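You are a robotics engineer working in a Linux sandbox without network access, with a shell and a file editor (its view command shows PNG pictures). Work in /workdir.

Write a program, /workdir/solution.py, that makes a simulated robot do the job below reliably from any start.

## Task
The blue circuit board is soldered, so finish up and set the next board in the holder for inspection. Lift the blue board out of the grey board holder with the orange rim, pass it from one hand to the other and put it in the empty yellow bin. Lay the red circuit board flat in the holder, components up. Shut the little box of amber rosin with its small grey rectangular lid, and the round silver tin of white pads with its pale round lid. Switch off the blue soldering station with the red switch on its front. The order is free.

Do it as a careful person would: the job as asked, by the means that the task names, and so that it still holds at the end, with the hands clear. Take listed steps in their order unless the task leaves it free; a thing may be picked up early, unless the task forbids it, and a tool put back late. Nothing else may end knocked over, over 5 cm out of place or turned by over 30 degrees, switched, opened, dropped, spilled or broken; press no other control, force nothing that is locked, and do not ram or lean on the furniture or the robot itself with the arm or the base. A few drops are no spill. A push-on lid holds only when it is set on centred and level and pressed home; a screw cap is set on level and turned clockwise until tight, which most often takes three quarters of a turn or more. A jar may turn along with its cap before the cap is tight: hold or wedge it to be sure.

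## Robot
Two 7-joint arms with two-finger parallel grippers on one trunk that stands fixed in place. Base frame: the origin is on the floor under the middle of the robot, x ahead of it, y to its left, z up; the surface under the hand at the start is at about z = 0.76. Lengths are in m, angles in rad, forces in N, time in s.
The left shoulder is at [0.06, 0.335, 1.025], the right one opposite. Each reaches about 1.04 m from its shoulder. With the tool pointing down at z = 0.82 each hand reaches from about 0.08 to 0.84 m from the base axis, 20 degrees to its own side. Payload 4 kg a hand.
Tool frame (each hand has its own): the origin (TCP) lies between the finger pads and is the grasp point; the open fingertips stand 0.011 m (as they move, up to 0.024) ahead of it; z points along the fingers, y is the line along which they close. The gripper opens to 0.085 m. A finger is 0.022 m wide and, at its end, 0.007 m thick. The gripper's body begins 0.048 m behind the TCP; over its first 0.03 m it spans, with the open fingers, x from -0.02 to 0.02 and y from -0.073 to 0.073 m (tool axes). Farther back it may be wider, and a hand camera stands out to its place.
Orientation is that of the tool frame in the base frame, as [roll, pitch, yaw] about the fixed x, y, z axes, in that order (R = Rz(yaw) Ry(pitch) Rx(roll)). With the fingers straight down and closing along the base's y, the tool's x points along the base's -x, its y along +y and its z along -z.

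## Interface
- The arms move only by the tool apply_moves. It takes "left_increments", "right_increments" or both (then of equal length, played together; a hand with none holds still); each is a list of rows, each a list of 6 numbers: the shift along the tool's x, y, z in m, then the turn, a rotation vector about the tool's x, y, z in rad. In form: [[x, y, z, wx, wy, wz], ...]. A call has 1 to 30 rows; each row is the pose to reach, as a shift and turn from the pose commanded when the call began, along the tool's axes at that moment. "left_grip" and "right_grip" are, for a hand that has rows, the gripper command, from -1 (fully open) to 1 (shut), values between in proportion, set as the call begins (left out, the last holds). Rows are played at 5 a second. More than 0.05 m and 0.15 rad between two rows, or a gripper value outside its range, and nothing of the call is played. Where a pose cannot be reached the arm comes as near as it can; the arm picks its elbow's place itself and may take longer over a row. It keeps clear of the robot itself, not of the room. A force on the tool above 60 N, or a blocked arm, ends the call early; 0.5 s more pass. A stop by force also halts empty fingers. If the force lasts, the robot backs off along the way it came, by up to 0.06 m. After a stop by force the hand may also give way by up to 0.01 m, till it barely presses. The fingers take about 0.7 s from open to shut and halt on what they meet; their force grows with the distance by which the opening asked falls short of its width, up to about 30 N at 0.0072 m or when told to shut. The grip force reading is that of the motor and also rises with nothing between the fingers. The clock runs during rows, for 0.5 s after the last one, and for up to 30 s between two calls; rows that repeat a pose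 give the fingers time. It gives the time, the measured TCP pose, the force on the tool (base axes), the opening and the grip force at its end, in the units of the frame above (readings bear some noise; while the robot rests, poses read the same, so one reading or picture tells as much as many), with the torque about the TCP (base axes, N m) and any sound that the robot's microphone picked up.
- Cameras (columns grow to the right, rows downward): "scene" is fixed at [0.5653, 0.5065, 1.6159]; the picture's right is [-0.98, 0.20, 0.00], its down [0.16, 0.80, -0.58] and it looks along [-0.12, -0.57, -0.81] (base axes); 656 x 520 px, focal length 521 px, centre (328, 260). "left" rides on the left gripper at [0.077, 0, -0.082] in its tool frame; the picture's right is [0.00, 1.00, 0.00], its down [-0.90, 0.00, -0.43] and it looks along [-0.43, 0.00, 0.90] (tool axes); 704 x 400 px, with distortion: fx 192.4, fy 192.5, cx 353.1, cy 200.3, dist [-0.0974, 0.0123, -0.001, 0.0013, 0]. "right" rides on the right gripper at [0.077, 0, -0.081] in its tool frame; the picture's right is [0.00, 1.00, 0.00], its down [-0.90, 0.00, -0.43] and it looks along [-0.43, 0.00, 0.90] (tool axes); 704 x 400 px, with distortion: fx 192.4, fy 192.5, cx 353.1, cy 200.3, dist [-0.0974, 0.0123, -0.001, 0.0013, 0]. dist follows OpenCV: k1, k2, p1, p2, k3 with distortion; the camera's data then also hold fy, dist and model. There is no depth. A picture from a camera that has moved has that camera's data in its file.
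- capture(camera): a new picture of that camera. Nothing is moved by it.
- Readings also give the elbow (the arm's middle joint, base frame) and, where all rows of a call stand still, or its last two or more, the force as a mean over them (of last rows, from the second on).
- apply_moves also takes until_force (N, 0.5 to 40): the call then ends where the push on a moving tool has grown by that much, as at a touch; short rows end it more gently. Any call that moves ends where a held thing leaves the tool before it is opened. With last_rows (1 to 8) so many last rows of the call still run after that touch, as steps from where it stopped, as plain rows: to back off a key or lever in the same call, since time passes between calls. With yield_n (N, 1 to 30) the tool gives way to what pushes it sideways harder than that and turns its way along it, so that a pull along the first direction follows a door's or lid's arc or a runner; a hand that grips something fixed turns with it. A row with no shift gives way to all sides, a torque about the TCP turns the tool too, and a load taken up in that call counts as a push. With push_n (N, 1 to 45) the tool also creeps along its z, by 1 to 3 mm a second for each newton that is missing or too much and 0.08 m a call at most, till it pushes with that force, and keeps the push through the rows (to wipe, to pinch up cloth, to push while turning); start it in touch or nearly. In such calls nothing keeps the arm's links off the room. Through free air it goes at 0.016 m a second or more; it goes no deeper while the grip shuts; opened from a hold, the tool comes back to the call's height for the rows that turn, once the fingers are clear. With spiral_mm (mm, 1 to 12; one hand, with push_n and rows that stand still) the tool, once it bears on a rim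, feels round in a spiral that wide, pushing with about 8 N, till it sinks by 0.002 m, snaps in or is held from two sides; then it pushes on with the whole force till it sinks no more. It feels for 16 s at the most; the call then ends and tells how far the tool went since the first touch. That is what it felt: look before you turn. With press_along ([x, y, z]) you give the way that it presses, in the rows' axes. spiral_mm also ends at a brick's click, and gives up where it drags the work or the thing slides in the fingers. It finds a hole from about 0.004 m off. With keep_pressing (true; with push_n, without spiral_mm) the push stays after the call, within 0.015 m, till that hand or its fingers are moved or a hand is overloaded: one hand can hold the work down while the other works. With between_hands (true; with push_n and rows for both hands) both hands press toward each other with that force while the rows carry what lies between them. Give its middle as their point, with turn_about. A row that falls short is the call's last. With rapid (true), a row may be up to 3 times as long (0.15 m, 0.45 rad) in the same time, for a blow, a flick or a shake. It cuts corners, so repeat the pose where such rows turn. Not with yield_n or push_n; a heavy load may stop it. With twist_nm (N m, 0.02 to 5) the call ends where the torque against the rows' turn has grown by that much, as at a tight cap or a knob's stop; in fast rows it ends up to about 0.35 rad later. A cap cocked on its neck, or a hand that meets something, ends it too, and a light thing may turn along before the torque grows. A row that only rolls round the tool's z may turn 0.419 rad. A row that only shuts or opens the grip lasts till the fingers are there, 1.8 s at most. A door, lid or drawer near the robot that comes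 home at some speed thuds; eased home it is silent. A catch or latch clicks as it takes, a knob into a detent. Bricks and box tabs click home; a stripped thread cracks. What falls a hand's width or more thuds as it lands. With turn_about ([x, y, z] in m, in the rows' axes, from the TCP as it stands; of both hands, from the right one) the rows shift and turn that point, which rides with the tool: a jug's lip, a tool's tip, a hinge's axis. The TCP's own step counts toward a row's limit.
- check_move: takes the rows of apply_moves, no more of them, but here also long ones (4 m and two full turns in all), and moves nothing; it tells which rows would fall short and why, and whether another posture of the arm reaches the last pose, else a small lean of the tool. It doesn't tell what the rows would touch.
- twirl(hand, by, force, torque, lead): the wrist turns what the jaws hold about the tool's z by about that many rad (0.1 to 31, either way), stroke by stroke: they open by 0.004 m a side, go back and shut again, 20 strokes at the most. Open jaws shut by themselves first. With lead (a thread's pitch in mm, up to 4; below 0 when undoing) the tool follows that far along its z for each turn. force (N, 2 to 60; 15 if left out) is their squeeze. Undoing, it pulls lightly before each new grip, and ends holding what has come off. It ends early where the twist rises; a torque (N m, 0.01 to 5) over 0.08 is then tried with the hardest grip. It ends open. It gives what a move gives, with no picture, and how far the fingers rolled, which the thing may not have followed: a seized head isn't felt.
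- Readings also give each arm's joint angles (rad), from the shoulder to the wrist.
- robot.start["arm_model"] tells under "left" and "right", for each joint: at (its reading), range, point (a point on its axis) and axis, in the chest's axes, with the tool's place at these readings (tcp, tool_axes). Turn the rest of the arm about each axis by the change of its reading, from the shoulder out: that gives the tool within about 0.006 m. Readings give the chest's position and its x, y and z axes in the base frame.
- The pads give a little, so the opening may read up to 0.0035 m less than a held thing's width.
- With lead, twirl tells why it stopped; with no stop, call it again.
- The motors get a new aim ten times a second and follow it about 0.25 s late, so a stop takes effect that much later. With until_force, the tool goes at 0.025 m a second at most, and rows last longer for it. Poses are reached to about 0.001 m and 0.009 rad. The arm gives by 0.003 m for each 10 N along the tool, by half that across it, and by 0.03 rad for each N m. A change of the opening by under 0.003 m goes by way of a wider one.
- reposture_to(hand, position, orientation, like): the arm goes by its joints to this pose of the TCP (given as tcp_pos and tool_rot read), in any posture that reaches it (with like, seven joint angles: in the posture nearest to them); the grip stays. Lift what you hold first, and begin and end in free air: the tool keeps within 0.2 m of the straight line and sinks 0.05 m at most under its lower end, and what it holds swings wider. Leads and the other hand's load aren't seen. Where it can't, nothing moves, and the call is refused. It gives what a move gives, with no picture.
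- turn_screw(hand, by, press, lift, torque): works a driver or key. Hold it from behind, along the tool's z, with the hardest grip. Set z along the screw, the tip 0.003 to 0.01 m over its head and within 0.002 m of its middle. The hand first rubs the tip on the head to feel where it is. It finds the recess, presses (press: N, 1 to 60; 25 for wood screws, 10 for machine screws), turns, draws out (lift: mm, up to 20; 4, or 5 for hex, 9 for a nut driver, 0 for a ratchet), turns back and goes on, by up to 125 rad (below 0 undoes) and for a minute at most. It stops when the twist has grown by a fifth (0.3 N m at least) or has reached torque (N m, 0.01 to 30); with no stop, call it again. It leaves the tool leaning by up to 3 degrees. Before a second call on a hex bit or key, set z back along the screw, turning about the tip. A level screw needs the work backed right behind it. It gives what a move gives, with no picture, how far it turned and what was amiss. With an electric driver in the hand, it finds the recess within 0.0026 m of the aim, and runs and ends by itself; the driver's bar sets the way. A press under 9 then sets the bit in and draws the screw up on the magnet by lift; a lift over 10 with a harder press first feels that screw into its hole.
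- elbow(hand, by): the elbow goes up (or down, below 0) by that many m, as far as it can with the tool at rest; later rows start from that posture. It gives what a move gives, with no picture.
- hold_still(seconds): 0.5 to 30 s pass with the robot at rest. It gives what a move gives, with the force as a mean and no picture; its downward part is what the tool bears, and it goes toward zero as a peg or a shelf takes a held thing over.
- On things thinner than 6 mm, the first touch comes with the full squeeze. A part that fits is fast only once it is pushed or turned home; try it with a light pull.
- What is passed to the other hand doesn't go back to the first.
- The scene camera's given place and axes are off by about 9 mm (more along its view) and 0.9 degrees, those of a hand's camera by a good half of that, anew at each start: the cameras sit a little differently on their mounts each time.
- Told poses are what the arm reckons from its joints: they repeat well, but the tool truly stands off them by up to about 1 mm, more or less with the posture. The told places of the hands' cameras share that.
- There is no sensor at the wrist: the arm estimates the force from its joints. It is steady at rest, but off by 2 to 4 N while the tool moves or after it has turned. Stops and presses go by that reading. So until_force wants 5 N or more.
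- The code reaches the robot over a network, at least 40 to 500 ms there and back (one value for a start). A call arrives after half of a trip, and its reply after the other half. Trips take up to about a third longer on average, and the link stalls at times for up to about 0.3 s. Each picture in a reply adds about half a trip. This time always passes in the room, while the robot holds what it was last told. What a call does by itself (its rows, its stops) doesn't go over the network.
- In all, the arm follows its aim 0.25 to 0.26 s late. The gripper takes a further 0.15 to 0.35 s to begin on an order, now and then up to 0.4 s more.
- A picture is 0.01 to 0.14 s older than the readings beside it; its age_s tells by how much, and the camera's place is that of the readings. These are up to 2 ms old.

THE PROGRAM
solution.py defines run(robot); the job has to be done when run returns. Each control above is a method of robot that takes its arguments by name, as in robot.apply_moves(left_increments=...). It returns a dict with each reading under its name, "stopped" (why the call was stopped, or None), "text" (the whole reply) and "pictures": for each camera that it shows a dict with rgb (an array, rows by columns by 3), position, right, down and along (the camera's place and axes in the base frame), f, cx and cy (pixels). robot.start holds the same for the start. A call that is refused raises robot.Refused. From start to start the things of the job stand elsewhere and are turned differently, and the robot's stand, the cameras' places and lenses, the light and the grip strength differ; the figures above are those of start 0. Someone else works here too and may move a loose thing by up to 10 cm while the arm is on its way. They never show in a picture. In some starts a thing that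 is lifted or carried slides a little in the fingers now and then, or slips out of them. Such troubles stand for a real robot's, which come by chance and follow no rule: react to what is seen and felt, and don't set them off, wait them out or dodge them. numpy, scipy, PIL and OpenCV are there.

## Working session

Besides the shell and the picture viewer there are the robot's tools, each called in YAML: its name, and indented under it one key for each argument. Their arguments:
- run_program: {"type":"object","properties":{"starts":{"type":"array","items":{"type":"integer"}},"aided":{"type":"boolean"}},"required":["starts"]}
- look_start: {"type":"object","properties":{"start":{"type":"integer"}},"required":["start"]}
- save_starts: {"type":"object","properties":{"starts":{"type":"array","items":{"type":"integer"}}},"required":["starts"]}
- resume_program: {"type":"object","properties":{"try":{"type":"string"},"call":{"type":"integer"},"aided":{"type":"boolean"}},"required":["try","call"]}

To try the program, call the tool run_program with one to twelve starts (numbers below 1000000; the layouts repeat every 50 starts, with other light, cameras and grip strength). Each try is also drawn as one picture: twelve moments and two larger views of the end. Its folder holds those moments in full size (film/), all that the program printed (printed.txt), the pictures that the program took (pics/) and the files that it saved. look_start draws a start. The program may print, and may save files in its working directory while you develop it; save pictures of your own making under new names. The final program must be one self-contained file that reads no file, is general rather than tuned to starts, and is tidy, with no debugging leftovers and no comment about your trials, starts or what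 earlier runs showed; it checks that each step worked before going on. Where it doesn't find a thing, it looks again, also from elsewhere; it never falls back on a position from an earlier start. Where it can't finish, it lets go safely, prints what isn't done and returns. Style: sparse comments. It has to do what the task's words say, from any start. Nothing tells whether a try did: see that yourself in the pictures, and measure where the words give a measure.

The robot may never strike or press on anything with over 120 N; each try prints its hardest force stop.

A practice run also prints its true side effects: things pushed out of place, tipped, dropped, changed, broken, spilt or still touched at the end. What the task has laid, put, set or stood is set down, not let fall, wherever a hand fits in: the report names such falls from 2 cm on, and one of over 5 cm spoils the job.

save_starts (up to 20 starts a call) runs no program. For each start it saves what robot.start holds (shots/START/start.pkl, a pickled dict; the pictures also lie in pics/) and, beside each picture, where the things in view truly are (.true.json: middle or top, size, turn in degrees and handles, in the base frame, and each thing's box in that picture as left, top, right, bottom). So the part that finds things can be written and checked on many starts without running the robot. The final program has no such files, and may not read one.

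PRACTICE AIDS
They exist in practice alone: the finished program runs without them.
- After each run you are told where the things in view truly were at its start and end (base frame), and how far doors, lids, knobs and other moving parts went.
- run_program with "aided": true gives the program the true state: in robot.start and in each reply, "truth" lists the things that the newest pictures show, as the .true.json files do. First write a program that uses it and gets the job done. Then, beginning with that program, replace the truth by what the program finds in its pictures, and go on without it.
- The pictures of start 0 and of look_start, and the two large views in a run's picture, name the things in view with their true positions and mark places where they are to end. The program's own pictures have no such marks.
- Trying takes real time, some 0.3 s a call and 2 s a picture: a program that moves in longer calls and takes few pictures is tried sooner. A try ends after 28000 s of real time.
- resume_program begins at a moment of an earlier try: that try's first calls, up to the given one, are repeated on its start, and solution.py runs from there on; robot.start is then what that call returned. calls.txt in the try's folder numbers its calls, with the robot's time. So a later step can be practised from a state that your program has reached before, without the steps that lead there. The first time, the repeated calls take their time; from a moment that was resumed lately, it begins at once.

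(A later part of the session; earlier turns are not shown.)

```bash
cd /workdir && cat src/f_fetch.py
```

```text
# ---------------------------------------------------------------- fetching from under the monitor

def slanted(x, z, tilt, width):
    """A hand leaning forward along x, the lower corner of its fingertips at (x, 0, z)."""
    return down((x, 0, z), PI, -tilt) @ shift(0.011, 0, -tip(width))


class Fetcher(Bench):
    """Gets the rosin box out of places where an upright hand cannot work."""

    def __init__(self, robot):
        super().__init__(robot)
        self.rosin_home = self.driver_home = self.ashtray_home = None

    def monitor_corner(self):
        if MONITOR not in self.places:
            raise Setback("the monitor could not be made out")
        return at_height(self.places[MONITOR] @ shift(-MONITOR.half[0], MONITOR.half[1]), TABLE)

    def skimming(self, hand, frame):
        """The pose at the height that just clears the bench's small things."""
        lowest = at(frame, np.vstack([hand.load_points, (-0.011, 0, tip(0))]))[:, 2].min()
        return shift(z=TABLE + 0.029 - lowest) @ frame

    def glide(self, hand, goal, ignore=()):
        """Bring a leaning hand to the goal low over the bench, backing out and in as far as it takes."""
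        if not hand.load and (hand.aim[:3, 2] @ goal[:3, 2] < 0.8 or hand.aim[2, 3] > TABLE + 0.08):
            self.travel(hand, self.skimming(hand, backed(goal, 0.03)))

        def room(frames):
            return self.clearance(frames, hand.width, (hand.load, *ignore), hand.load_points)

        def lane(end, distance):
            for frame in [end] + [self.skimming(hand, backed(end, d)) for d in (min(distance, 0.06), distance)]:
                yaw, roll, pitch = Rotation.from_matrix((frame @ FLIP)[:3, :3]).as_euler("ZXY")
                yield np.r_[at(frame), yaw % (2 * PI), -pitch, roll]

        def course(out, back_in):
            stops = list(lane(hand.aim, out)) + list(lane(goal, back_in))[::-1]
            return [down(p[:3], *p[3:]) for a, b in zip(stops, stops[1:])
                    for p in np.linspace(a, b, int(max(norm((b - a)[:3]) / 0.012, norm((b - a)[3:]) / 0.06)) + 2)]

        rows = max((course(*lengths) for lengths in itertools.product((0, 0.03, 0.06, 0.12, 0.18), repeat=2)),
                   key=lambda rows: min(room(rows), 0.012) - 5e-5 * len(rows))
        if room(rows) < min(0.001, room([hand.aim, goal]) - 0.002):
            raise Setback("there is no free way over the bench")
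        stopped = hand.play(rows)
        if stopped:
            raise Setback(f"the {hand.side} hand was stopped: {stopped}")
        hand.move(goal)

    def peer(self, hand):
        """Seek the box from the front, under the monitor, and then round the monitor's left end."""
        corner, views = self.monitor_corner(), []
        if not hand.load:
            hand.grip(0.018)
        for stands in (((-0.15, -0.05), (-0.14, 0.04)), ((0.02, 0.085), (0.07, 0.085))):
            for stand in stands:
                self.glide(hand, self.skimming(hand, corner @ down((*stand, 0), PI, -1.15)))
                views.append(self.look_past_load(hand))
            box = self.recognise(views, ROSIN, at(corner, (0.03, -0.07, 0))[:2], 0.2)
            if box is not None:
                break
        if stand[0] > 0:
            self.glide(hand, backed(hand.aim, 0.15))
        if box is None:
            self.places.pop(ROSIN, None)

    def slanted_grip(self, hand, thing, margin):
        """The best leaning grip that has room: tool pose, the thing's pose in the tool, opening and width."""
        if thing is DRIVER and self.driver_home is None:
            far = at(inv(self.monitor_corner()) @ self.places[ROSIN])[0] > 0.085
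            ways = [(-tilt, 0, 0, -0.027 if far else -0.018, tilt, 0.017, 0.03) for tilt in (1.15, 1.05, 0.95, 0.85)]
        elif thing is DRIVER:
            ways = [(abs(tilt - 0.8) - 10 * x, yaw, 0, x, tilt, 0.017, 0.03)
                    for yaw in (0, PI) for x in (0.01, -0.01, -0.025, -0.034) for tilt in np.arange(0.35, 1.2, 0.1)]
        else:
            ways = [(tilt + 2 * abs(skew) - 30 * x, quarter * PI / 2, skew, x, tilt, width, width + length * abs(np.sin(skew)) + 0.012)
                    for quarter, (width, length) in enumerate([(0.017, 0.034), (0.034, 0.017)] * 2)
                    for skew in np.arange(-0.6, 0.61, 0.1) for x in (0, -0.008) for tilt in np.arange(0.35, 1.0, 0.1)
                    if width < length or (abs(skew) < 0.25 and x == 0)]
        for _, yaw, skew, x, tilt, width, opening in sorted(ways):
            grip = turn(z=yaw) @ slanted(x, 0.0012, tilt, width)
            frame = self.places[thing] @ turn(z=skew) @ grip
            if frame[0, 2] > -0.3 and self.clearance([frame, backed(frame, 0.015)], opening, (thing, DRIVER)) > margin \
                    and self.clearance([frame], width, (thing, DRIVER)) > margin and hand.reaches(frame):
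                return frame, inv(grip), opening, width
        return None

    def scoop(self, hand, thing):
        """Take the thing with a leaning hand, looking at it from two sides on the way in."""
        def plan():
            way = self.slanted_grip(hand, thing, 0.0035) or self.slanted_grip(hand, thing, 0.002)
            if way is None:
                del self.places[thing]
                raise Setback(f"there is no room to take the {thing.name}")
            return way

        for aside in (0.05, 0.0):
            frame, _, opening, _ = plan()
            stands = [self.skimming(hand, backed(frame, 0.05 + aside) @ shift(y=y)) for y in (aside, -aside)]
            self.glide(hand, max(stands, key=lambda stand: self.clearance([stand], opening)))
            hand.grip(opening)
            if self.recognise([self.look_past_load(hand)], thing, at(self.places[thing])[:2], 0.12) is None:
                del self.places[thing]
                raise Setback(f"the {thing.name} is no longer where it was")
        frame, held, opening, width = plan()
        hand.grip(opening)
        self.glide(hand, shift(z=0.005) @ backed(frame, 0.008), (thing,))
        if hand.feel(frame, 9):
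            hand.move(shift(z=0.002) @ hand.aim)
        if abs(hand.grip(0) - width) > 0.004:
            hand.grip(opening)
            raise Setback(f"the fingers missed the {thing.name}")
        hand.load, hand.held, hand.held_width = thing, held, hand.width
        if thing is DRIVER and self.driver_home is None:
            self.driver_home = self.places[DRIVER]
        hand.move(shift(z=0.008) @ backed(hand.aim, 0.012), 0.004)

    def lay_down(self, hand, pose):
        thing, goal = hand.load, pose @ inv(hand.held)
        self.glide(hand, shift(z=0.012) @ goal)
        hand.land(goal, 0.008)
        if not self.check_load(hand):
            raise Setback(f"the {thing.name} has slipped out")
        self.let_go(hand)
        self.places[thing] = pose

    def stroke(self, hand):
        """Tool poses for one sweep of the screwdriver that brings the box forward; it slides square to the shaft."""
        corner, box = self.monitor_corner(), self.places[ROSIN]
        outline, from_tip = at(box, ROSIN.hull), inv(hand.held @ shift(*DRIVER_TIP))

        def has_room(*frames):
            return self.clearance(frames, hand.width, (DRIVER, ROSIN), hand.load_points) > 0.0005

        def cost(way):
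            behind, left, _ = at(inv(corner), at(box) + way)
            cramped = max(0, 0.028 - FOOT.distance(self.places[FOOT], outline + way).min())
            astray = 1.5 * max(0, left + 0.01 + 0.4 * behind) + 0.6 * max(0, -0.09 - left) - 0.3 * left
            return max(behind, -0.035) + 1.5 * cramped + astray

        def options():
            for side, yaw in itertools.product((-1, 1), np.arange(-0.9, 0.7, 0.05)):
                shaft = shift(*at(box)) @ turn(z=yaw_of(corner) + yaw)
                beside = -(side * at(inv(shaft), outline)[:, 1]).min() + 0.006
                for over, (height, slant) in itertools.product(
                        (0.028, 0.023, 0.019, 0.015, 0.01), ((0.0085, 0.15), (0.009, 0.11), (0.0105, 0.135), (0.0105, 0.08))):
                    point = shaft @ shift(over, -side * beside, height - over * slant)
                    begin = point @ turn(y=slant) @ from_tip
                    if has_room(begin):
                        hover = at_height(point, TABLE + 0.022) @ shift(-0.02) @ turn(y=slant - 0.09) @ from_tip
                        for length in (0.02, 0.03, 0.045, 0.06):
                            way, slack = side * np.outer((length, beside - 0.01), shaft[:3, 1])
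                            yield cost(way) - 1.5 * min(over, 0.024), [
                                hover, begin, shift(*way + slack) @ begin, shift(*way) @ begin, shift(*way) @ hover]
                        break

        for _, frames in sorted(options(), key=lambda option: option[0]):
            if has_room(*frames) and hand.reaches(*frames):
                return frames
        raise Setback("the screwdriver does not reach the rosin box")

    def rake(self, hand):
        before = self.places[ROSIN]
        hover, *sweep = self.stroke(hand)
        self.glide(hand, hover)
        for frame in sweep:
            hand.move(frame, 0.004, swing=0.03)
        self.peer(hand)
        if ROSIN not in self.places or norm(at(self.places[ROSIN] - before)) < 0.003:
            raise Setback("the rosin box did not follow the screwdriver")

    def borrow_driver(self, hand):
        if not hand.load:
            self.whereabouts(DRIVER)
            self.scoop(self.use(hand), DRIVER)

    def return_driver(self):
        if self.driver_home is not None:
            self.borrow_driver(self.right)
            self.lay_down(self.right, self.driver_home)
            self.driver_home = None

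    def move_ashtray(self, hand, spot):
        """Lift the ashtray a little and set it down on another spot of the monitor's foot."""
        grip = turn(z=yaw_of(self.monitor_corner())) @ slanted(0.003, 0.024, 1.15, 0.075)
        place = at(self.locate(hand, ASHTRAY, PI)[0])
        frame = shift(*place) @ grip
        self.travel(hand, backed(frame, 0.06), 0.085)
        if hand.feel(frame, 9, 0.004) or hand.grip(0.05) < 0.058:
            hand.move(backed(hand.aim, 0.06), 0.005, 0.085)
            raise Setback("the fingers missed the ashtray")
        hand.play([shift(*p) @ shift(z=0.004) @ grip for p in [place, place, *np.linspace(place, spot, 16)]])
        hand.land(shift(*spot) @ grip, 0.0)
        self.places[ASHTRAY] = shift(*spot)
        hand.grip(0.085)
        hand.move(backed(hand.aim, 0.07), 0.008)
        if norm(at(self.locate(hand, ASHTRAY, PI)[0]) - spot) > 0.01:
            raise Setback("the ashtray is not where it was set down")

    def bare_spot(self, hand):
        """A pose for the box on bare bench, as near its old place as leaves room for an upright hand."""
        points = grid(shift(*self.rosin_home[:2] - (0.15, 0), TABLE), 0.22, 0.004)
        shade = fuse(hand.survey, points, lambda rgb: np.log(rgb.max(-1) + 20))
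        busy = ndimage.maximum_filter(np.nan_to_num(ndimage.morphological_gradient(shade, 3), nan=1.0), 15)
        points, busy = points[::3, ::3].reshape(-1, 3), busy[::3, ::3].ravel()
        for point in points[np.argsort(np.maximum(busy, 0.45) + norm(points - self.rosin_home, axis=1))]:
            pose = shift(*point) @ turn(z=yaw_of(hand.aim @ hand.held) - bearing(hand.aim[:, 2]))
            upright = down(point + (0, 0, 0.03), -PI / 2)
            if self.clearance([pose @ inv(hand.held), upright], 0.05, (ROSIN,)) > 0.012 and hand.reaches(shift(0.03) @ upright):
                return pose
        raise Setback("there is no free spot for the rosin box")

    def free_hands(self):
        for hand in self.hands:
            if hand.load is ROSIN:
                self.lay_down(hand, self.bare_spot(hand))
            elif hand.load not in (None, DRIVER):
                self.put_back(hand)
        self.return_driver()

    def tidy_up(self):
        self.free_hands()
        if self.ashtray_home is not None:
            self.move_ashtray(self.use(self.right), self.ashtray_home)
            self.ashtray_home = None

    def fetch_rosin(self):
        hand = self.use(self.right)
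        if self.rosin_home is None:
            self.rosin_home = at(self.places[ROSIN])
        for _ in range(14):
            if self.slanted_grip(hand, ROSIN, 0.006 if hand.load else 0.003):
                break
            corner = self.monitor_corner()
            aside = at(corner, (-0.058, -0.278, 0))
            if not hand.load and at(inv(corner) @ self.places[ROSIN])[1] < -0.1 and norm(at(self.whereabouts(ASHTRAY)) - aside) > 0.015:
                self.ashtray_home = at(self.places[ASHTRAY]) if self.ashtray_home is None else self.ashtray_home
                self.move_ashtray(hand, aside)
            self.borrow_driver(hand)
            self.rake(hand)
        self.return_driver()
        self.scoop(hand, ROSIN)
        self.lay_down(hand, self.bare_spot(hand))
```

```bash
cd /workdir && cat src/g_job.py; cat mk.sh; cat ed.py
```

```text
# ---------------------------------------------------------------- the job

LID_OFFSETS = np.array([(0, 0), (0, 0), (1, 0), (-1, 0), (0, 1), (0, -1)]) * 0.0015


class Job(Fetcher):
    def __init__(self, robot):
        super().__init__(robot)
        self.passed = False
        self.tries = self.misses = 0

    def take_stock(self):
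        for hand in (self.right, self.left):
            self.park(hand)
            if not hand.survey:
                self.survey(hand)
        views = self.left.survey + self.right.survey
        for thing in (STATION, HOLDER, BLUE, RED, BIN, TIN, TIN_LID, ROSIN, ROSIN_LID, CARTON, DRIVER):
            self.recognise(views, thing, *WHOLE_BENCH)
        monitor = find_monitor(views)
        if monitor is not None:
            self.places[MONITOR] = monitor
            self.places[FOOT] = at_height(monitor @ shift(-0.029), TABLE)
            self.places[NECK] = at_height(monitor @ shift(0.024), TABLE)
            self.recognise(views, ASHTRAY, at(monitor, (-0.08, 0, 0))[:2], 0.12)

    def switch_off(self):
        station = self.whereabouts(STATION)
        hand = self.use(self.left)
        station = station @ turn(z=PI if station[0, 0] < 0 else 0)
        front = station @ shift(0.002 - STATION.half[0], 0, 0.045) @ turn(y=-PI / 2)

        def look_at_front(sideways):
            self.travel(hand, station @ down((-0.15, sideways, 0.09), PI, -1.0), 0.085)
            return self.look(hand)

        def glow(view):
            display = fuse([view], grid(front @ shift(0.025), (0.012, 0.035), 0.001), lambda rgb: rgb[..., 0] - rgb[..., 2])
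            return np.mean(display > 60)

        views = [look_at_front(sideways) for sideways in (0.02, -0.04)]
        if self.tries and glow(views[-1]) < 0.02:
            return
        switch, share = search(views, SWITCH, front @ shift(-0.012), (0.008, 0.045), (0.02, 0.02, 0.004, 0.001, 0.001, 0.5))
        if share < SWITCH.sure:
            raise Setback("the red switch could not be made out")
        off_side = at(switch, (0, 0, SWITCH.top)) - (0, 0, 0.006)
        touch = down(off_side, yaw_of(station) + PI, -0.9) @ shift(-0.011, 0, -tip(0))
        inward = station[:3, 0]
        hand.move(shift(*-0.04 * inward) @ shift(z=0.02) @ touch, opening=0)
        hand.move(shift(*-0.012 * inward) @ touch)
        hand.feel(shift(*0.012 * inward) @ touch, min(8 + 3 * self.tries, 14), 0.001)
        hand.play(hand.line(shift(*-0.05 * inward) @ shift(z=0.02) @ touch, 0.015))
        if glow(look_at_front(-0.04)) > 0.02:
            raise Setback("the station's display is still lit")

    def pick_board(self, hand, board, tilts=(0.0,)):
        """Take a board by its capacitor, best with the fingers closing toward the board's middle."""
        spot = capacitor(board)
        ways = [(swing, tilt) for tilt in tilts for swing in np.arange(24) * PI / 12]
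        grips = [down(spot + (0, 0, 0.004 + 0.005 * abs(tilt)), bearing(spot) + PI / 2 + swing, tilt)
                 @ shift(-0.006 * np.sign(tilt), 0, -tip(0.008)) for swing, tilt in ways]
        self.pick(hand, board, grips, 0.018, 0.008, [abs(np.sin(swing)) + 10 * abs(tilt) for swing, tilt in ways])

    def pass_blue_board(self):
        giver, taker = self.use(self.right), self.left
        if not giver.load:
            self.pick_board(giver, BLUE, (0.0, 0.15, -0.15, 0.3, -0.3))
        take = down((0.022, 0, 0.001), 0, -0.95) @ shift(z=-0.009)
        short = shift(z=-0.06)
        options = []
        for z, x, y, yaw in itertools.product((0.045, 0.065, 0.085), (0.42, 0.49), (0.03, -0.03, -0.09), (1.57, 2.0, 1.2)):
            board = shift(x, y, TABLE + z) @ turn(z=yaw)
            below = min(thing.distance(pose, at(at_height(board, TABLE))) for thing, pose in self.places.items() if thing is not BLUE)
            options.append((z - 0.2 * min(below, 0.06) + 0.002 * abs(yaw - 1.57), board))
        board = next((board for _, board in sorted(options, key=lambda option: option[0])
                      if self.clearance([board @ take, board @ take @ short], 0.07, (BLUE,)) > 0.008
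                      and giver.reaches(board @ inv(giver.held)) and taker.reaches(board @ take, board @ take @ short)), None)
        if board is None:
            raise Setback("there is no room to pass the blue board")
        self.carry(giver, board @ inv(giver.held))
        self.measure_load(giver, self.look(giver))
        self.travel(taker, giver.pose @ giver.held @ take @ short, 0.068)
        self.measure_load(giver, self.look(giver))
        board = giver.pose @ giver.held
        seen, share = fit([self.look(taker)], BLUE, board, (0.002, 0.002, 0.0005, 0.002, 0.002, 0.01))
        board = seen if share > BLUE.sure else board
        if taker.feel(board @ take, 8, 0.005) or abs(taker.grip(0) - 2 * BLUE.half[1]) > 0.004:
            taker.grip(0.068)
            taker.move(taker.aim @ short)
            raise Setback("the second hand did not get the blue board")
        taker.load, taker.held, taker.held_width = BLUE, inv(taker.pose) @ board, taker.width
        self.passed = True
        self.let_go(giver)
        giver.move(shift(*-0.08 * board[:3, 0]) @ shift(z=0.03) @ giver.aim)

    def pose_in_bin(self, hand):
        """The tool pose that brings the board to the bin's floor as level as the walls allow."""
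        floor = self.whereabouts(BIN) @ shift(z=BIN_FLOOR)
        corners = at(hand.held, np.array([(x, y, 0) for x in (-1, 1) for y in (-1, 1)]) * (*BLUE.half, 0))
        shape = np.vstack([hand_points(hand.width + 0.011), corners])
        yaws = [skew + quarter * PI / 2 for skew in (0, 0.3, -0.3, 0.6, -0.6) for quarter in range(4)]
        for pitch, along, yaw in itertools.product(np.arange(0, 1.0, 0.05), (0, -0.02, -0.035), yaws):
            frame = turn(z=yaw) @ shift(along) @ turn(y=-pitch) @ inv(hand.held)
            frame = floor @ shift(z=-at(frame, corners)[:, 2].min()) @ frame
            if self.fits_in_bin(at(frame, shape)) and hand.reaches(frame, shift(z=0.08) @ frame):
                return frame
        self.put_back(hand)
        raise Setback("the hand does not fit into the bin with this grip")

    def bin_blue_board(self):
        if not self.passed:
            self.pass_blue_board()
        hand = self.use(self.left)
        if not hand.load:
            self.pick_board(hand, BLUE)
        self.carry(hand, shift(z=0.068) @ self.pose_in_bin(hand))
        self.confirm(hand, BIN)
        goal = self.pose_in_bin(hand)
        self.carry(hand, shift(z=0.068) @ goal)
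        if not hand.feel(shift(z=0.008) @ goal, 9, 0.005):
            hand.land(goal, 0.006)
        if not self.check_load(hand) or hand.pose[2, 3] > goal[2, 3] + 0.01:
            raise Setback("the blue board was not brought to the bin's floor")
        self.let_go(hand)
        board, views = self.locate(hand, BLUE)
        self.recognise(views, BIN, at(board)[:2], 0.13)
        if not self.in_bin(board):
            raise Setback("the blue board is not in the bin")

    def confirm(self, hand, target):
        """One picture before setting down: how the load sits, and where its target stands now."""
        view = self.look(hand)
        self.measure_load(hand, view)
        view.hide(at(view.tool, hand.load_points))
        pose, share = fit([view], target, self.places[target])
        if share < 0.85 * target.sure:
            if self.recognise([view], target, at(pose)[:2], 0.13) is None:
                self.locate(hand, target)
            raise Setback(f"the {target.name} is no longer where it was")
        self.places[target] = pose
        return pose

    def lean_red_board(self, hand):
        """Set the board down with one long edge in the pocket and the other on the rim."""
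        leaning = shift(0, 0.0028 - RED.half[1], BED) @ turn(x=0.1) @ shift(y=RED.half[1])
        if not hand.load:
            self.pick_board(hand, RED)
        ways = [turn(z=yaw) @ leaning for yaw in (0, PI)]
        holder = self.whereabouts(HOLDER)
        index = self.choose(hand, [holder @ way @ inv(hand.held) for way in ways], 0.02, (RED, HOLDER))
        if index is None:
            self.put_back(hand)
            raise Setback("the holder cannot be reached with this grip")
        self.carry(hand, self.peek_pose(hand, shift(z=0.026) @ holder @ ways[index] @ inv(hand.held)))
        holder = self.confirm(hand, HOLDER)
        self.carry(hand, shift(z=0.016) @ holder @ ways[index] @ inv(hand.held))
        self.measure_load(hand, self.look(hand))
        goal = holder @ ways[index] @ inv(hand.held)
        hand.settle(shift(z=0.01) @ goal)
        hand.land(shift(z=-0.01) @ hand.aim, 0.002)
        if self.check_load(hand):
            self.let_go(hand)

    def peek_pose(self, hand, above):
        """A pose near `above` in which the load does not hide what is under that pose."""
        yaw = hand.chain.split(above)[5]
        reach = 2 * hand.load.half[1] + 0.008
        for swing in (0, 0.6, -0.6, 1.2, -1.2, 1.6, -1.6):
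            frame = shift(*at(turn(z=yaw + swing), (reach, 0, 0))) @ above
            if self.clearance([frame], hand.width, (hand.load,), hand.load_points) > 0.007 and hand.reaches(frame):
                return frame
        return shift(*at(turn(z=yaw), (0.02, 0, 0.07))) @ above

    def seat_red_board(self):
        if HOLDER.distance(self.whereabouts(HOLDER), at(self.whereabouts(BLUE))) < 0.005:
            raise Setback("the holder is not empty")
        hand = self.hand_for(RED, HOLDER)
        if hand.load or HOLDER.distance(self.places[HOLDER], at(self.places[RED])) > 0.005:
            self.lean_red_board(hand)
        fingers = [down((0, 0, tip(0)), yaw) for yaw in (0, PI)]
        index = self.choose(hand, [shift(z=0.04) @ self.places[HOLDER] @ frame for frame in fingers], 0, (RED, HOLDER))
        yaw = yaw_of(self.places[HOLDER]) + PI * (index or 0)
        holder, views = self.locate(hand, HOLDER, yaw)
        board, share = search(views, RED, holder @ shift(z=BED + 0.002), 0.02, ASKEW)
        lies = inv(holder) @ board if share > 0.4 else None
        if lies is None or abs(lies[0, 3]) > 0.0065 or abs(lies[1, 3]) > 0.009 or abs(lies[1, 0]) > 0.15:
            self.lean_red_board(hand)
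            raise Setback("the red board lay askew on the holder")
        side = np.sign(lies[1, 3] - 0.03 * lies[1, 2])
        yaw = yaw_of(holder) + PI * round(wrap(yaw - yaw_of(holder)) / PI)

        def fingertips(y, z):
            return down(at(holder, (lies[0, 3], side * (y + 0.007), z + tip(0))), yaw)

        edge = RED.half[1] + abs(lies[1, 3])
        self.travel(hand, fingertips(edge - 0.006, 0.028), 0)
        hand.feel(fingertips(edge - 0.006, 0.016), step=0.001)
        level = max(hand.pose[2, 3] - tip(0) - holder[2, 3] - 0.0011, 0.0192)
        hand.move(fingertips(edge + 0.004, level + 0.004))
        hand.move(fingertips(edge + 0.004, level), 0.002)
        hand.feel(fingertips(RED.half[1] - 0.003, level), 8, 0.001)
        hand.move(fingertips(0.007, 0.028))
        hand.feel(fingertips(0.007, 0.010), 10, 0.0015)
        height = hand.pose[2, 3] - tip(0) - holder[2, 3]
        self.rise(hand, SAFE)
        if height > BED + RED.top + 0.002:
            raise Setback("the red board still rests on the rim")
        holder, views = self.locate(hand, HOLDER, yaw)
        board, share = fit(views, RED, holder @ shift(lies[0, 3], 0, BED))
        if share < 0.4 or abs(at(inv(holder) @ board)[1]) > 0.0015:
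            raise Setback("the red board is not seen in the pocket")

    def lid_grips(self, hand, vessel, lid):
        """The grips on the lid that leave the hand room above the vessel, and their width."""
        if lid.round:
            return [down((0, 0, tip(0.063)), yaw) for yaw in np.arange(16) * PI / 8], 0.063
        widths = (0.017, 0.034) * 2
        grips = [down((0, 0, tip(width)), quarter * PI / 2) for quarter, width in enumerate(widths)]
        index = self.choose(hand, [self.places[vessel] @ shift(z=vessel.top) @ grip for grip in grips], 0.04, (vessel, lid))
        return ([], 0) if index is None else (grips[index % 2::2], widths[index])

    def shut(self, vessel, lid, seat):
        """Set the lid on, centred and level, and press until it snaps home."""
        hand = self.hand_for(vessel, lid)
        if not hand.load:
            grips, width = self.lid_grips(hand, vessel, lid)
            if not grips:
                raise Setback(f"there is no room above the {vessel.name}")
            self.pick(hand, lid, grips, width + 0.01, width)
        ways = [turn(z=yaw) @ shift(z=seat) for yaw in np.arange(0, 2 * PI, PI / 8 if lid.round else PI)]
        frames = [self.places[vessel] @ way @ inv(hand.held) for way in ways]
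        index = self.choose(hand, frames, hand.width + 0.011, (vessel, lid))
        if index is None:
            self.put_back(hand)
            raise Setback(f"the {vessel.name} cannot be reached with this grip")
        self.carry(hand, self.peek_pose(hand, shift(z=0.04 - seat) @ frames[index]))
        goal = self.confirm(hand, vessel) @ ways[index] @ inv(hand.held)
        self.carry(hand, shift(z=0.04 - seat) @ goal)
        hand.settle(shift(z=0.006) @ goal @ shift(*LID_OFFSETS[self.misses % len(LID_OFFSETS)]))
        hand.heard.clear()
        if not hand.feel(shift(z=-0.011) @ hand.aim, step=0.001) or not self.check_load(hand):
            raise Setback(f"the {lid.name} did not meet the {vessel.name}")
        hand.press(15)
        if not any("snap" in sound for sound in hand.heard):
            self.misses += 1
            hand.play(hand.line(shift(z=0.025) @ hand.aim, 0.005))
            raise Setback(f"the {lid.name} did not snap home")
        self.let_go(hand)
        pose, share = fit(self.inspect(hand, at(self.places[vessel])), lid, self.places[vessel] @ shift(z=seat))
        if "pop" in hand.heard[-1] or share < 0.5 or norm((at(pose) - at(self.places[vessel]))[:2]) > 0.004:
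            raise Setback(f"the {lid.name} is not seen on the {vessel.name}")

    def shut_tin(self):
        self.shut(TIN, TIN_LID, 0.023)

    def rosin_in_the_open(self):
        return (ROSIN in self.places and self.right.load is not ROSIN and self.driver_home is None
                and self.lid_grips(self.hand_for(ROSIN, ROSIN_LID), ROSIN, ROSIN_LID)[0])

    def shut_rosin(self):
        if not self.rosin_in_the_open():
            self.free_hands()
            self.peer(self.use(self.right))
            self.whereabouts(ROSIN)
            if not self.rosin_in_the_open():
                self.fetch_rosin()
        self.shut(ROSIN, ROSIN_LID, 0.013)

    def attempt(self, step, task):
        """Try a step until it has worked; if it will not, say so and free the hands."""
        self.misses = 0
        for self.tries in range(12):
            try:
                return step()
            except Setback as setback:
                print(f"{task}: {setback}")
                for hand in self.hands:
                    self.check_load(hand)
        print("NOT DONE:", task)
        try:
            self.free_hands()
        except Setback:
            for hand in filter(self.check_load, self.hands):
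                hand.land(at_height(hand.aim, TABLE), 0.0)
                self.let_go(hand)


def run(robot):
    job = Job(robot)
    job.attempt(job.take_stock, "look over the bench")
    job.attempt(job.switch_off, "switch off the soldering station")
    job.attempt(job.shut_tin, "shut the tin")
    job.attempt(job.bin_blue_board, "put the blue board in the bin")
    job.attempt(job.seat_red_board, "lay the red board in the holder")
    job.attempt(job.shut_rosin, "shut the rosin box")
    job.attempt(job.tidy_up, "put borrowed things back")
    job.attempt(lambda: [job.park(hand) for hand in job.hands], "take the hands away")
cd /workdir; if [ "$1" = final ]; then cat src/[a-z]_*.py > solution.py; else cat src/[a-z]_*.py dev/log.py dev/wrap.py $1 > solution.py; fi; python3 -c "import solution"
import glob
def rep(a,b,count=1):
    hits=[f for f in sorted(glob.glob('/workdir/src/*.py')) if a in open(f).read()]
    assert len(hits)==1,(hits,a)
    s=open(hits[0]).read(); assert count==0 or s.count(a)==count,(s.count(a),a)
    open(hits[0],'w').write(s.replace(a,b))
def fn(name,new):
    """replace the def (method or function) called name"""
    import re
    for f in sorted(glob.glob('/workdir/src/*.py')):
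        L=open(f).read().split('\n')
        for i,l in enumerate(L):
            m=re.match(r'( *)def '+name+r'\(',l)
            if m:
                ind=len(m[1]); j=i+1
                while j<len(L) and (not L[j].strip() or len(L[j])-len(L[j].lstrip())>ind): j+=1
                while not L[j-1].strip(): j-=1
                L[i:j]=new.strip('\n').split('\n') if new else []
                if not new: del L[i]
                open(f,'w').write('\n'.join(L)); return
    raise KeyError(name)
```

```bash
cd /workdir && cat dev/off.py dev/log.py dev/wrap.py; cat dev/t19.py dev/t20.py; cat res.py ev.sh lg.sh pic.py
```

```text
import pickle,glob,os,sys,time
for f in sorted(glob.glob('/workdir/src/[a-z]_*.py')): exec(compile(open(f).read(),f,'exec'),globals())
def load(run,cal=True):
    S=pickle.load(open(run+'/shots.pkl','rb')); H={}
    mf=run+'/mount.pkl'; M=pickle.load(open(mf,'rb')) if os.path.exists(mf) else {}
    for c in('left','right'):
        h=Hand.__new__(Hand); h.side=c; h.mount=M.get(c,np.zeros(6)); H[c]=h
    def mk():
        V=[]
        for s in S:
            if s['cam']=='scene': continue
            h=H[s['cam']]; h.readings=s['state']; v=View(h,{**s,'rgb':cv2.imdecode(s['rgb'],1)}); v.s=s; v.cam=s['cam']; v.who=s['who']; v.n=s['n']; V.append(v)
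        return V
    V=mk()
    if not M and cal:
        for c in H: H[c].mount=M[c]=calibrate([v for v in V if v.cam==c and 'survey' in v.who][:8])
        pickle.dump(M,open(mf,'wb')); V=mk()
    return V
def tframe(t): return shift(t['centre'][0],t['centre'][1],t['foot_top_z'][0])@turn(z=np.radians(t.get('yaw') or 0))
def show(ims,cols,name='a',sc=1):
    ims=[np.clip(i,0,255).astype(np.uint8) for i in ims]; ims=[cv2.cvtColor(i,cv2.COLOR_GRAY2RGB) if i.ndim==2 else i for i in ims]
    if sc!=1: ims=[cv2.resize(i,None,fx=sc,fy=sc,interpolation=cv2.INTER_CUBIC if sc>1 else cv2.INTER_AREA) for i in ims]
    h=max(i.shape[0] for i in ims)+2;w=max(i.shape[1] for i in ims)+2
    W=np.zeros((h*((len(ims)+cols-1)//cols),w*cols,3),np.uint8)
    for k,i in enumerate(ims): W[h*(k//cols):h*(k//cols)+i.shape[0],w*(k%cols):w*(k%cols)+i.shape[1]]=i
    cv2.imwrite(f'/workdir/v/{name}.png',W[...,::-1])
import json
NAMES={BLUE:'blue power board',RED:'salvaged circuit board',HOLDER:'board holder',BIN:'yellow parts bin',TIN:'alcohol pad tin',TIN_LID:'alcohol tin lid',ROSIN:'rosin box',ROSIN_LID:'rosin box lid'}
def bench(s):
    sys.path.insert(0,'/workdir'); from summ import truth
    class R: start=pickle.load(open(f'/workdir/shots/{s}/start.pkl','rb'))
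    J=Job(R); T=truth(s); o=shift(*np.array(T['board holder bed']['top'][:2])-[0.58,0.07]); J.o=o
    for t in(RED,BIN,TIN,ROSIN): J.places[t]=at_height(tframe(T[NAMES[t]]),TABLE)
    J.places[BIN]=J.places[BIN]@turn(z=PI/2)
    J.places[HOLDER]=o@shift(.58,.07,TABLE)@turn(z=-PI/2); J.places[BLUE]=J.places[HOLDER]@shift(z=BED)
    J.places[TIN_LID]=o@shift(.32,.07,TABLE); J.places[ROSIN_LID]=o@shift(.59,-.28,TABLE)@turn(z=PI/2)
    J.places[STATION]=o@shift(.812,.121,TABLE); J.places[MONITOR]=o@shift(.804,-.169,.81)@turn(z=-.08)@shift(.013,-.23)
    return J

import pickle as _pk, sys as _sys, traceback as _tb
class Log:
    def __init__(s, robot):
        s.r=robot; s.start=robot.start; s.Refused=robot.Refused; s.T={}; s.shots=[]; s.state=dict(robot.start); s.n=0; s.note(robot.start)
        s.f=open('log.txt','w')
    def note(s,o):
        for t in o.get('truth') or []: s.T[t['name']]=t
    def say(s,*a):
        s.f.write(' '.join(map(str,a))+'\n'); s.f.flush()
    def true(s,n,say=True):
        t=s.T[n]
        if say: s.say('   TRUE',n,[t.get(k) for k in('centre','yaw','tilt','foot_top_z','now')])
        return shift(t['centre'][0],t['centre'][1],t['foot_top_z'][0] if 'foot_top_z' in t else t['centre'][2])@turn(z=np.radians(t.get('yaw') or 0))
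    def __getattr__(s,name):
        def f(**k):
            s.n+=1
            who='<'.join(x.name for x in _tb.extract_stack()[-2:-8:-1] if x.name not in('call','play','run','<module>','<lambda>','<listcomp>','_run_code','go','attempt','rec','ml','_run_module_code','run_path','main'))
            try: o=getattr(s.r,name)(**k)
            except Exception as e:
                s.say(s.n,who,'REFUSED',e); raise
            s.note(o); s.state.update(o)
            if name=='capture':
                c=k['camera']; p=dict(o['pictures'][c]); p['rgb']=cv2.imencode('.png',np.asarray(p['rgb']))[1]; p.update(cam=c,n=s.n,who=who,truth=dict(s.T),state={a:b for a,b in s.state.items() if a not in('pictures','text','arm_model','truth')})
                s.shots.append(p); s.say(s.n,'PIC',c,who)
            else:
                h=k.get('hand') or ('left' if 'left_increments' in k else 'right')
                ex=[l[:110] for l in o['text'].split('\n') if l.strip() and not l.startswith(('t:','left_','right_','chest','left joints','right joints','truth'))]
                s.say(s.n,'%.0fs'%o['t'],h[0],who,' '.join('%.1f'%(x*1000) for x in o[h+'_tcp_pos']),'|',*['%.2f'%x for x in o[h+'_tool_rot']],'F',*o[h+'_ft_force'],'w %.1f'%(o[h+'_width']*1000),'q',*['%.1f'%x for x in o[h+'_joint angles']],*ex)
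            return o
        return f
    def close(s):
        _pk.dump(s.shots,open('shots.pkl','wb')); s.f.close(); print(' '*3000)

_run=run
_NAMES={'blue board':'blue power board','red board':'salvaged circuit board','board holder':'board holder','yellow bin':'yellow parts bin','tin':'alcohol pad tin','tin lid':'alcohol tin lid','rosin box':'rosin box','rosin lid':'rosin box lid','red switch':'soldering station switch','screwdriver':'cross screwdriver'}
def run(robot):
    global print, fit
    L=Log(robot); _p=print; last={}
    def print(*a):
        if str(a[0]).strip(): L.say('!!',*a)
        _p(*a)
    def cmp(tag,thing,pose):
        n=_NAMES.get(thing.name); x=''
        if pose is None: return L.say('  ##',tag,thing.name,'NONE',last.pop(thing,None))
        if n in L.T:
            t=L.T[n]; h=(t.get('size') or [0,0,0])[2]
            x='ERR %.1f %.1f %.1f yaw %.1f truetilt %s'%(*(at(pose,(0,0,h/2))-t['centre'])*1000,0 if thing.round else np.degrees(wrap(4*(yaw_of(pose)-np.radians(t.get('yaw') or 0)))/4),t.get('tilt'))
        L.say('  ##',tag,thing.name,'%.1f %.1f %.1f yaw %.1f tilt %.1f'%(*at(pose)*1000,np.degrees(yaw_of(pose)),np.degrees(tilt_of(pose))),x,'shares',last.pop(thing,[])[:8])
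    _f=fit
    def fit(views,thing,*a,**k):
        o=_f(views,thing,*a,**k); last.setdefault(thing,[]).append(round(float(o[1]),2))
        who=_tb.extract_stack()[-2].name
        if who not in('search','<listcomp>','measure_load'): cmp('fit:'+who,thing,o[0])
        return o
    _r=Bench.recognise
    def rec(s,views,thing,*a,**k):
        o=_r(s,views,thing,*a,**k); cmp('rec',thing,o); return o
    Bench.recognise=rec
    _m=Bench.measure_load
    def ml(s,hand,*a,**k):
        h0=hand.held; o=_m(s,hand,*a,**k); L.say('  ## slid',(six_of(hand.held@inv(h0))[3:]*57.3).round(1),((at(hand.held)-at(h0))*1000).round(1)); cmp('held',hand.load,hand.pose@hand.held); return o
    Bench.measure_load=ml
    try: _run(L)
    except Exception: L.say(_tb.format_exc())
    finally:
        for n in _NAMES.values():
            if n in L.T: L.true(n)
        L.close()
exec(open('/workdir/dev/off.py').read())
V=load('runs/030_start59'); S=V[:16]
print({v.cam:v.hand.mount.round(4) for v in S})
ims=[]
T=V[16].s['truth']
for thing in (TIN,RED):
    p=at_height(tframe(T[NAMES[thing]]),TABLE)
    print(thing.name,[at(g).round(3) for g in scan(S,thing,shift(.6,.02,TABLE),np.array((.42,.58)))],fit(best_views(S,p),thing,p)[1])
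    for v in best_views(S,p,5)[::-1]:
        f,sh=fit([v],thing,p); print(v.cam,v.n,sh,(at(f-p)*1000).round(1))
        c=v.project(at(p)).astype(int); im=(v.rgb*(.5+.5*v.open[...,None])).copy()
        for q in v.project(at(p,thing.outline(32)[0]+(0,0,thing.top))).round().astype(int): 
            if 0<=q[1]<400 and 0<=q[0]<704: im[q[1],q[0]]=(0,255,0)
        ims.append(np.pad(im,((200,200),(200,200),(0,0)))[c[1]+130:c[1]+270,c[0]+130:c[0]+270])
show(ims,5,sc=2.2)
exec(open('/workdir/dev/off.py').read())
V=load('runs/030_start59'); ims=[]
p=shift(.8432,-.2976,TABLE)@turn(z=np.radians(82.3))
for v in V:
    if v.n in (559,562,630,633,636,639,663,666,669,672):
        c=v.project(at(p)).astype(int); print(v.n,fit([v],ROSIN,p)[1],sample(v.rgb,v.project(at(p,(0,0,.0125)))[None,None]).round(),len(scan([v],ROSIN,p,np.array(.1))))
        im=np.pad(v.rgb,((200,200),(200,200),(0,0)))[c[1]+170:c[1]+240,c[0]+160:c[0]+240]; ims.append(255*(im/255)**.5)
show(ims,5,sc=4)
import sys,glob,re,ast,numpy as np
for n in sys.argv[1:]:
  for d in sorted(glob.glob(f'runs/{int(n):03d}_*')):
    try: L=open(d+'/log.txt').read().split('\n')
    except OSError: print(d,open(d+'/printed.txt').read().strip()); continue
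    T={}; last=''
    out=[]
    for l in L:
        m=re.match(r'   TRUE (.*?) (\[\[.*)',l)
        if m: T[m[1]]=ast.literal_eval(m[2])
        if re.match(r'\d+ \d+s',l): last=' '.join(l.split()[:2])
        if l.startswith('!!'): out.append(f'    [{last}] '+l[3:150])
        if 'Error' in l: out.append('    '+l)
    c=lambda k:np.array(T[k][0]) if k in T else np.full(3,np.nan)
    r=lambda v:' '.join('%.0f'%(x*1000) for x in v)
    print(d[5:],last,'| blue',r(c('blue power board')-c('yellow parts bin')),'| red',r(c('salvaged circuit board')-c('board holder')),T['salvaged circuit board'][2],'| tin',r(c('alcohol tin lid')-c('alcohol pad tin')),'| rosin',r(c('rosin box lid')-c('rosin box')),'| sw',T['soldering station switch'][4])
    if out: print('\n'.join(out))
# ev.sh run: recognitions and setbacks after the survey
awk '{ if ($1 ~ /^[0-9]+$/) n=$1; if ($1=="##" || $1=="!!") print n, $0 }' runs/$1/log.txt | tail -n +13 | grep -v "rosin box NONE\|fit:pick\|slid" | sed -E -e 's/ +## / /' -e 's/tilt 0.0 //' -e 's/truetilt/tt/' -e 's/shares \[([0-9.]*).*/\1/' | cut -c1-130
# lg.sh run from to
awk -v a=$2 -v b=$3 '{ if ($1 ~ /^[0-9]+$/) n=$1; if (n>=a && n<=b) print }' runs/$1/log.txt | grep -v " PIC \| r glide<\|reposture<swing" | sed -E -e 's/stopped in row/STOP/' -e 's/\((left|right) hand\)://' -e 's/the force on the tool changed by as much as was asked.*/touch/' -e 's/(<[a-z_]+<[a-z_]+)<[a-z_<]+/\1/' -e 's/-?3\.14 //' -e 's/truetilt/tt/' | cut -c1-${4:-170}
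exec(open('/workdir/dev/off.py').read())
S={s['n']:s for s in pickle.load(open(f'/workdir/runs/{sys.argv[1]}/shots.pkl','rb'))}
g=lambda im:255*(np.clip(im,0,255)/255)**.65
show([g(cv2.imdecode(S[int(n)]['rgb'],1)) if n[0]!='f' else cv2.resize(cv2.imread(glob.glob(f'/workdir/runs/{sys.argv[1]}/film/{int(n[1:]):02d}_*')[0])[...,::-1],(600,450)) for n in sys.argv[2:]],2,'a')
```

```bash
cd /workdir && ls runs | tail -30; sh ev.sh 030_start59 | head -60 | cut -c1-160
```

```text
028_start25
028_start27
028_start28
028_start29
028_start31
028_start32
028_start36
029_start12
029_start21
029_start25
029_start30
029_start34
029_start35
029_start37
029_start38
029_start39
029_start5
029_start9
030_start117
030_start21
030_start59
030_start62
030_start63
030_start71
030_start74
030_start76
030_start77
030_start81
030_start86
030_start88
125 rec tin 400.7 501.4 790.3 yaw -25.2 tilt 4.2 ERR 15.5 407.6 30.8 yaw 0.0 tt 0 0.59
132 rec tin lid 270.3 120.1 760.2 yaw -0.0 ERR 0.3 0.1 0.7 yaw 0.0 tt 0 1.0
146 held tin lid 369.6 436.6 830.3 yaw -2.7 tilt 4.1 ERR 0.6 0.5 0.8 yaw 0.0 tt 4 
146 fit:confirm tin 401.0 501.9 790.4 yaw -18.1 tilt 4.2 ERR 15.7 408.1 30.8 yaw 0.0 tt 0 0.11
146 rec tin NONE [0.48, 0.47, 0.27, 0.25, 0.34]
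153 rec tin 405.0 495.8 777.7 yaw 15.5 tilt 11.5 ERR 17.8 403.3 17.9 yaw 0.0 tt 0 0.36
153 !! shut the tin: the tin is no longer where it was
157 held tin lid 365.0 435.1 817.2 yaw -7.2 tilt 11.4 ERR -0.2 -0.8 0.7 yaw 0.0 tt 11 
157 fit:confirm tin 405.0 496.9 777.6 yaw 9.6 tilt 11.5 ERR 17.8 404.5 17.9 yaw 0.0 tt 0 0.98
162 !! shut the tin: the left hand did not arrive (stopped in row 2 (left hand): the held thing left the tool; the commanded pose 
171 rec tin lid 364.0 475.0 760.3 yaw -0.0 ERR 1.0 -0.0 0.8 yaw 0.0 tt 0 1.0
177 rec tin lid 363.6 474.6 760.4 yaw 0.0 ERR 0.6 -0.4 0.9 yaw 0.0 tt 0 0.98
190 held tin lid 339.7 459.3 816.8 yaw 9.5 tilt 11.5 ERR 0.4 -0.6 0.3 yaw 0.0 tt 12 
190 fit:confirm tin 433.5 504.2 782.8 yaw 4.8 tilt 11.5 ERR 46.2 411.8 23.1 yaw 0.0 tt 0 0.07
190 rec tin NONE [0.2, 0.29, 0.53, 0.22, 0.25]
197 rec tin 424.0 530.3 774.2 yaw 12.3 tilt 1.7 ERR 39.3 437.2 14.7 yaw 0.0 tt 0 0.34
203 rec tin 423.8 525.7 777.1 yaw 13.9 tilt 9.3 ERR 37.7 434.2 17.4 yaw 0.0 tt 0 0.27
203 !! shut the tin: the tin is no longer where it was
207 held tin lid 364.4 487.7 816.5 yaw 13.8 tilt 9.2 ERR 0.3 -1.1 -0.0 yaw 0.0 tt 9 
207 fit:confirm tin 423.9 526.3 777.3 yaw 13.9 tilt 9.3 ERR 37.8 434.8 17.6 yaw 0.0 tt 0 0.98
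217 !! shut the tin: the tin lid did not snap home
221 held tin lid 357.0 482.1 817.3 yaw 13.9 tilt 9.3 ERR -7.1 -6.7 -1.2 yaw 0.0 tt 35 
221 fit:confirm tin 423.4 526.6 777.2 yaw 13.8 tilt 9.3 ERR 37.3 435.1 17.5 yaw 0.0 tt 0 0.05
221 rec tin NONE [0.3, 0.31, 0.2, 0.38, 0.22]
228 rec tin NONE [0.3, 0.22, 0.2, 0.4, 0.37, 0.52, 0.28, 0.29, 0.34, 0.46, 0.55, 0.29, 0.25, 0.48, 0.25, 0.28, 0.57, 0.25, 0.27, 0
237 rec tin 466.9 554.7 776.2 yaw -14.3 tilt 4.6 ERR 82.8 461.5 16.7 yaw 0.0 tt 0 0.38
243 rec tin 460.5 550.8 780.0 yaw -18.4 tilt 15.5 ERR 78.3 459.0 20.1 yaw 0.0 tt 0 0.38
243 !! shut the tin: the tin is no longer where it was
247 held tin lid 497.3 493.1 819.4 yaw 95.7 tilt 15.4 ERR 4.7 -5.7 3.8 yaw 0.0 tt 41 
247 fit:confirm tin 460.5 550.6 780.1 yaw -33.0 tilt 15.5 ERR 78.3 458.8 20.2 yaw 0.0 tt 0 0.89
252 !! shut the tin: the left hand did not arrive (out of reach)
256 held tin lid 481.3 488.8 818.5 yaw 81.5 tilt 15.5 ERR 1.6 -1.1 1.0 yaw 0.0 tt 24 
256 fit:confirm tin 460.6 551.3 780.0 yaw -33.4 tilt 15.5 ERR 78.5 459.5 20.0 yaw 0.0 tt 0 0.08
256 rec tin NONE [0.3, 0.27, 0.27, 0.22, 0.17]
263 rec tin 447.8 570.7 776.0 yaw -15.4 tilt 5.9 ERR 61.6 477.7 16.5 yaw 0.0 tt 0 0.35
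269 rec tin 449.3 570.1 777.0 yaw 11.5 tilt 9.4 ERR 62.8 476.1 17.3 yaw 0.0 tt 0 0.41
269 !! shut the tin: the tin is no longer where it was
273 held tin lid 459.5 499.5 816.8 yaw 79.7 tilt 9.7 ERR 0.3 -1.6 1.3 yaw 0.0 tt 28 
273 fit:confirm tin 448.5 570.7 777.0 yaw 11.7 tilt 9.4 ERR 61.9 476.7 17.3 yaw 0.0 tt 0 0.98
278 !! shut the tin: the left hand did not arrive (out of reach)
282 held tin lid 460.3 499.6 816.3 yaw 79.7 tilt 9.2 ERR 1.1 0.5 -5.3 yaw 0.0 tt 49 
282 fit:confirm tin 447.9 568.8 776.7 yaw 25.0 tilt 9.4 ERR 61.4 474.8 17.1 yaw 0.0 tt 0 0.08
282 rec tin NONE [0.28, 0.38, 0.31, 0.47, 0.45]
289 rec tin NONE [0.2, 0.25, 0.27, 0.5, 0.21, 0.57, 0.65, 0.3, 0.38, 0.47, 0.61, 0.31, 0.27, 0.29, 0.3, 0.6, 0.33, 0.3, 0.38, 0.36
297 rec tin NONE [0.29, 0.29, 0.31, 0.29, 0.56, 0.62, 0.55, 0.32, 0.36, 0.27, 0.62, 0.34, 0.34, 0.24, 0.76, 0.41, 0.24, 0.34, 0.22
334 rec tin 385.2 93.2 760.6 yaw 10.1 tilt 2.6 ERR 0.7 0.1 1.1 yaw 0.0 tt 0 0.64
341 rec tin 385.3 92.0 761.7 yaw 0.2 tilt 3.3 ERR 0.4 -0.3 2.2 yaw 0.0 tt 0 0.76
341 !! shut the tin: the tin is no longer where it was
345 held tin lid 413.6 26.7 802.2 yaw 90.1 tilt 3.5 ERR 0.7 -1.2 -0.3 yaw 0.0 tt 42 
345 fit:confirm tin 385.4 92.2 761.7 yaw -9.3 tilt 3.3 ERR 0.5 -0.2 2.1 yaw 0.0 tt 0 0.98
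355 !! shut the tin: the tin lid did not snap home
359 held tin lid 400.8 30.5 801.8 yaw 80.6 tilt 3.2 ERR -0.2 4.6 -1.7 yaw 0.0 tt 9 
359 fit:confirm tin 379.5 103.0 761.1 yaw -17.2 tilt 3.3 ERR 0.6 -0.4 1.6 yaw 0.0 tt 0 1.0
366 !! shut the tin: the tin lid did not snap home
370 held tin lid 386.0 30.5 801.0 yaw 72.6 tilt 3.2 ERR -0.0 1.6 -2.5 yaw 0.0 tt 4 
370 fit:confirm tin 378.8 103.7 761.1 yaw -10.6 tilt 3.3 ERR 0.9 -0.6 1.5 yaw 0.0 tt 0 1.0
377 !! shut the tin: the tin lid did not snap home
377 !! NOT DONE: shut the tin
402 rec blue board 528.1 118.9 774.2 yaw -90.2 ERR -1.9 -1.1 0.7 yaw -0.2 tt 0 0.98
420 held blue board 418.4 -29.6 804.8 yaw 90.2 tilt 0.4 ERR -2.6 -0.5 0.3 yaw 0.2 tt 0 1.0
```

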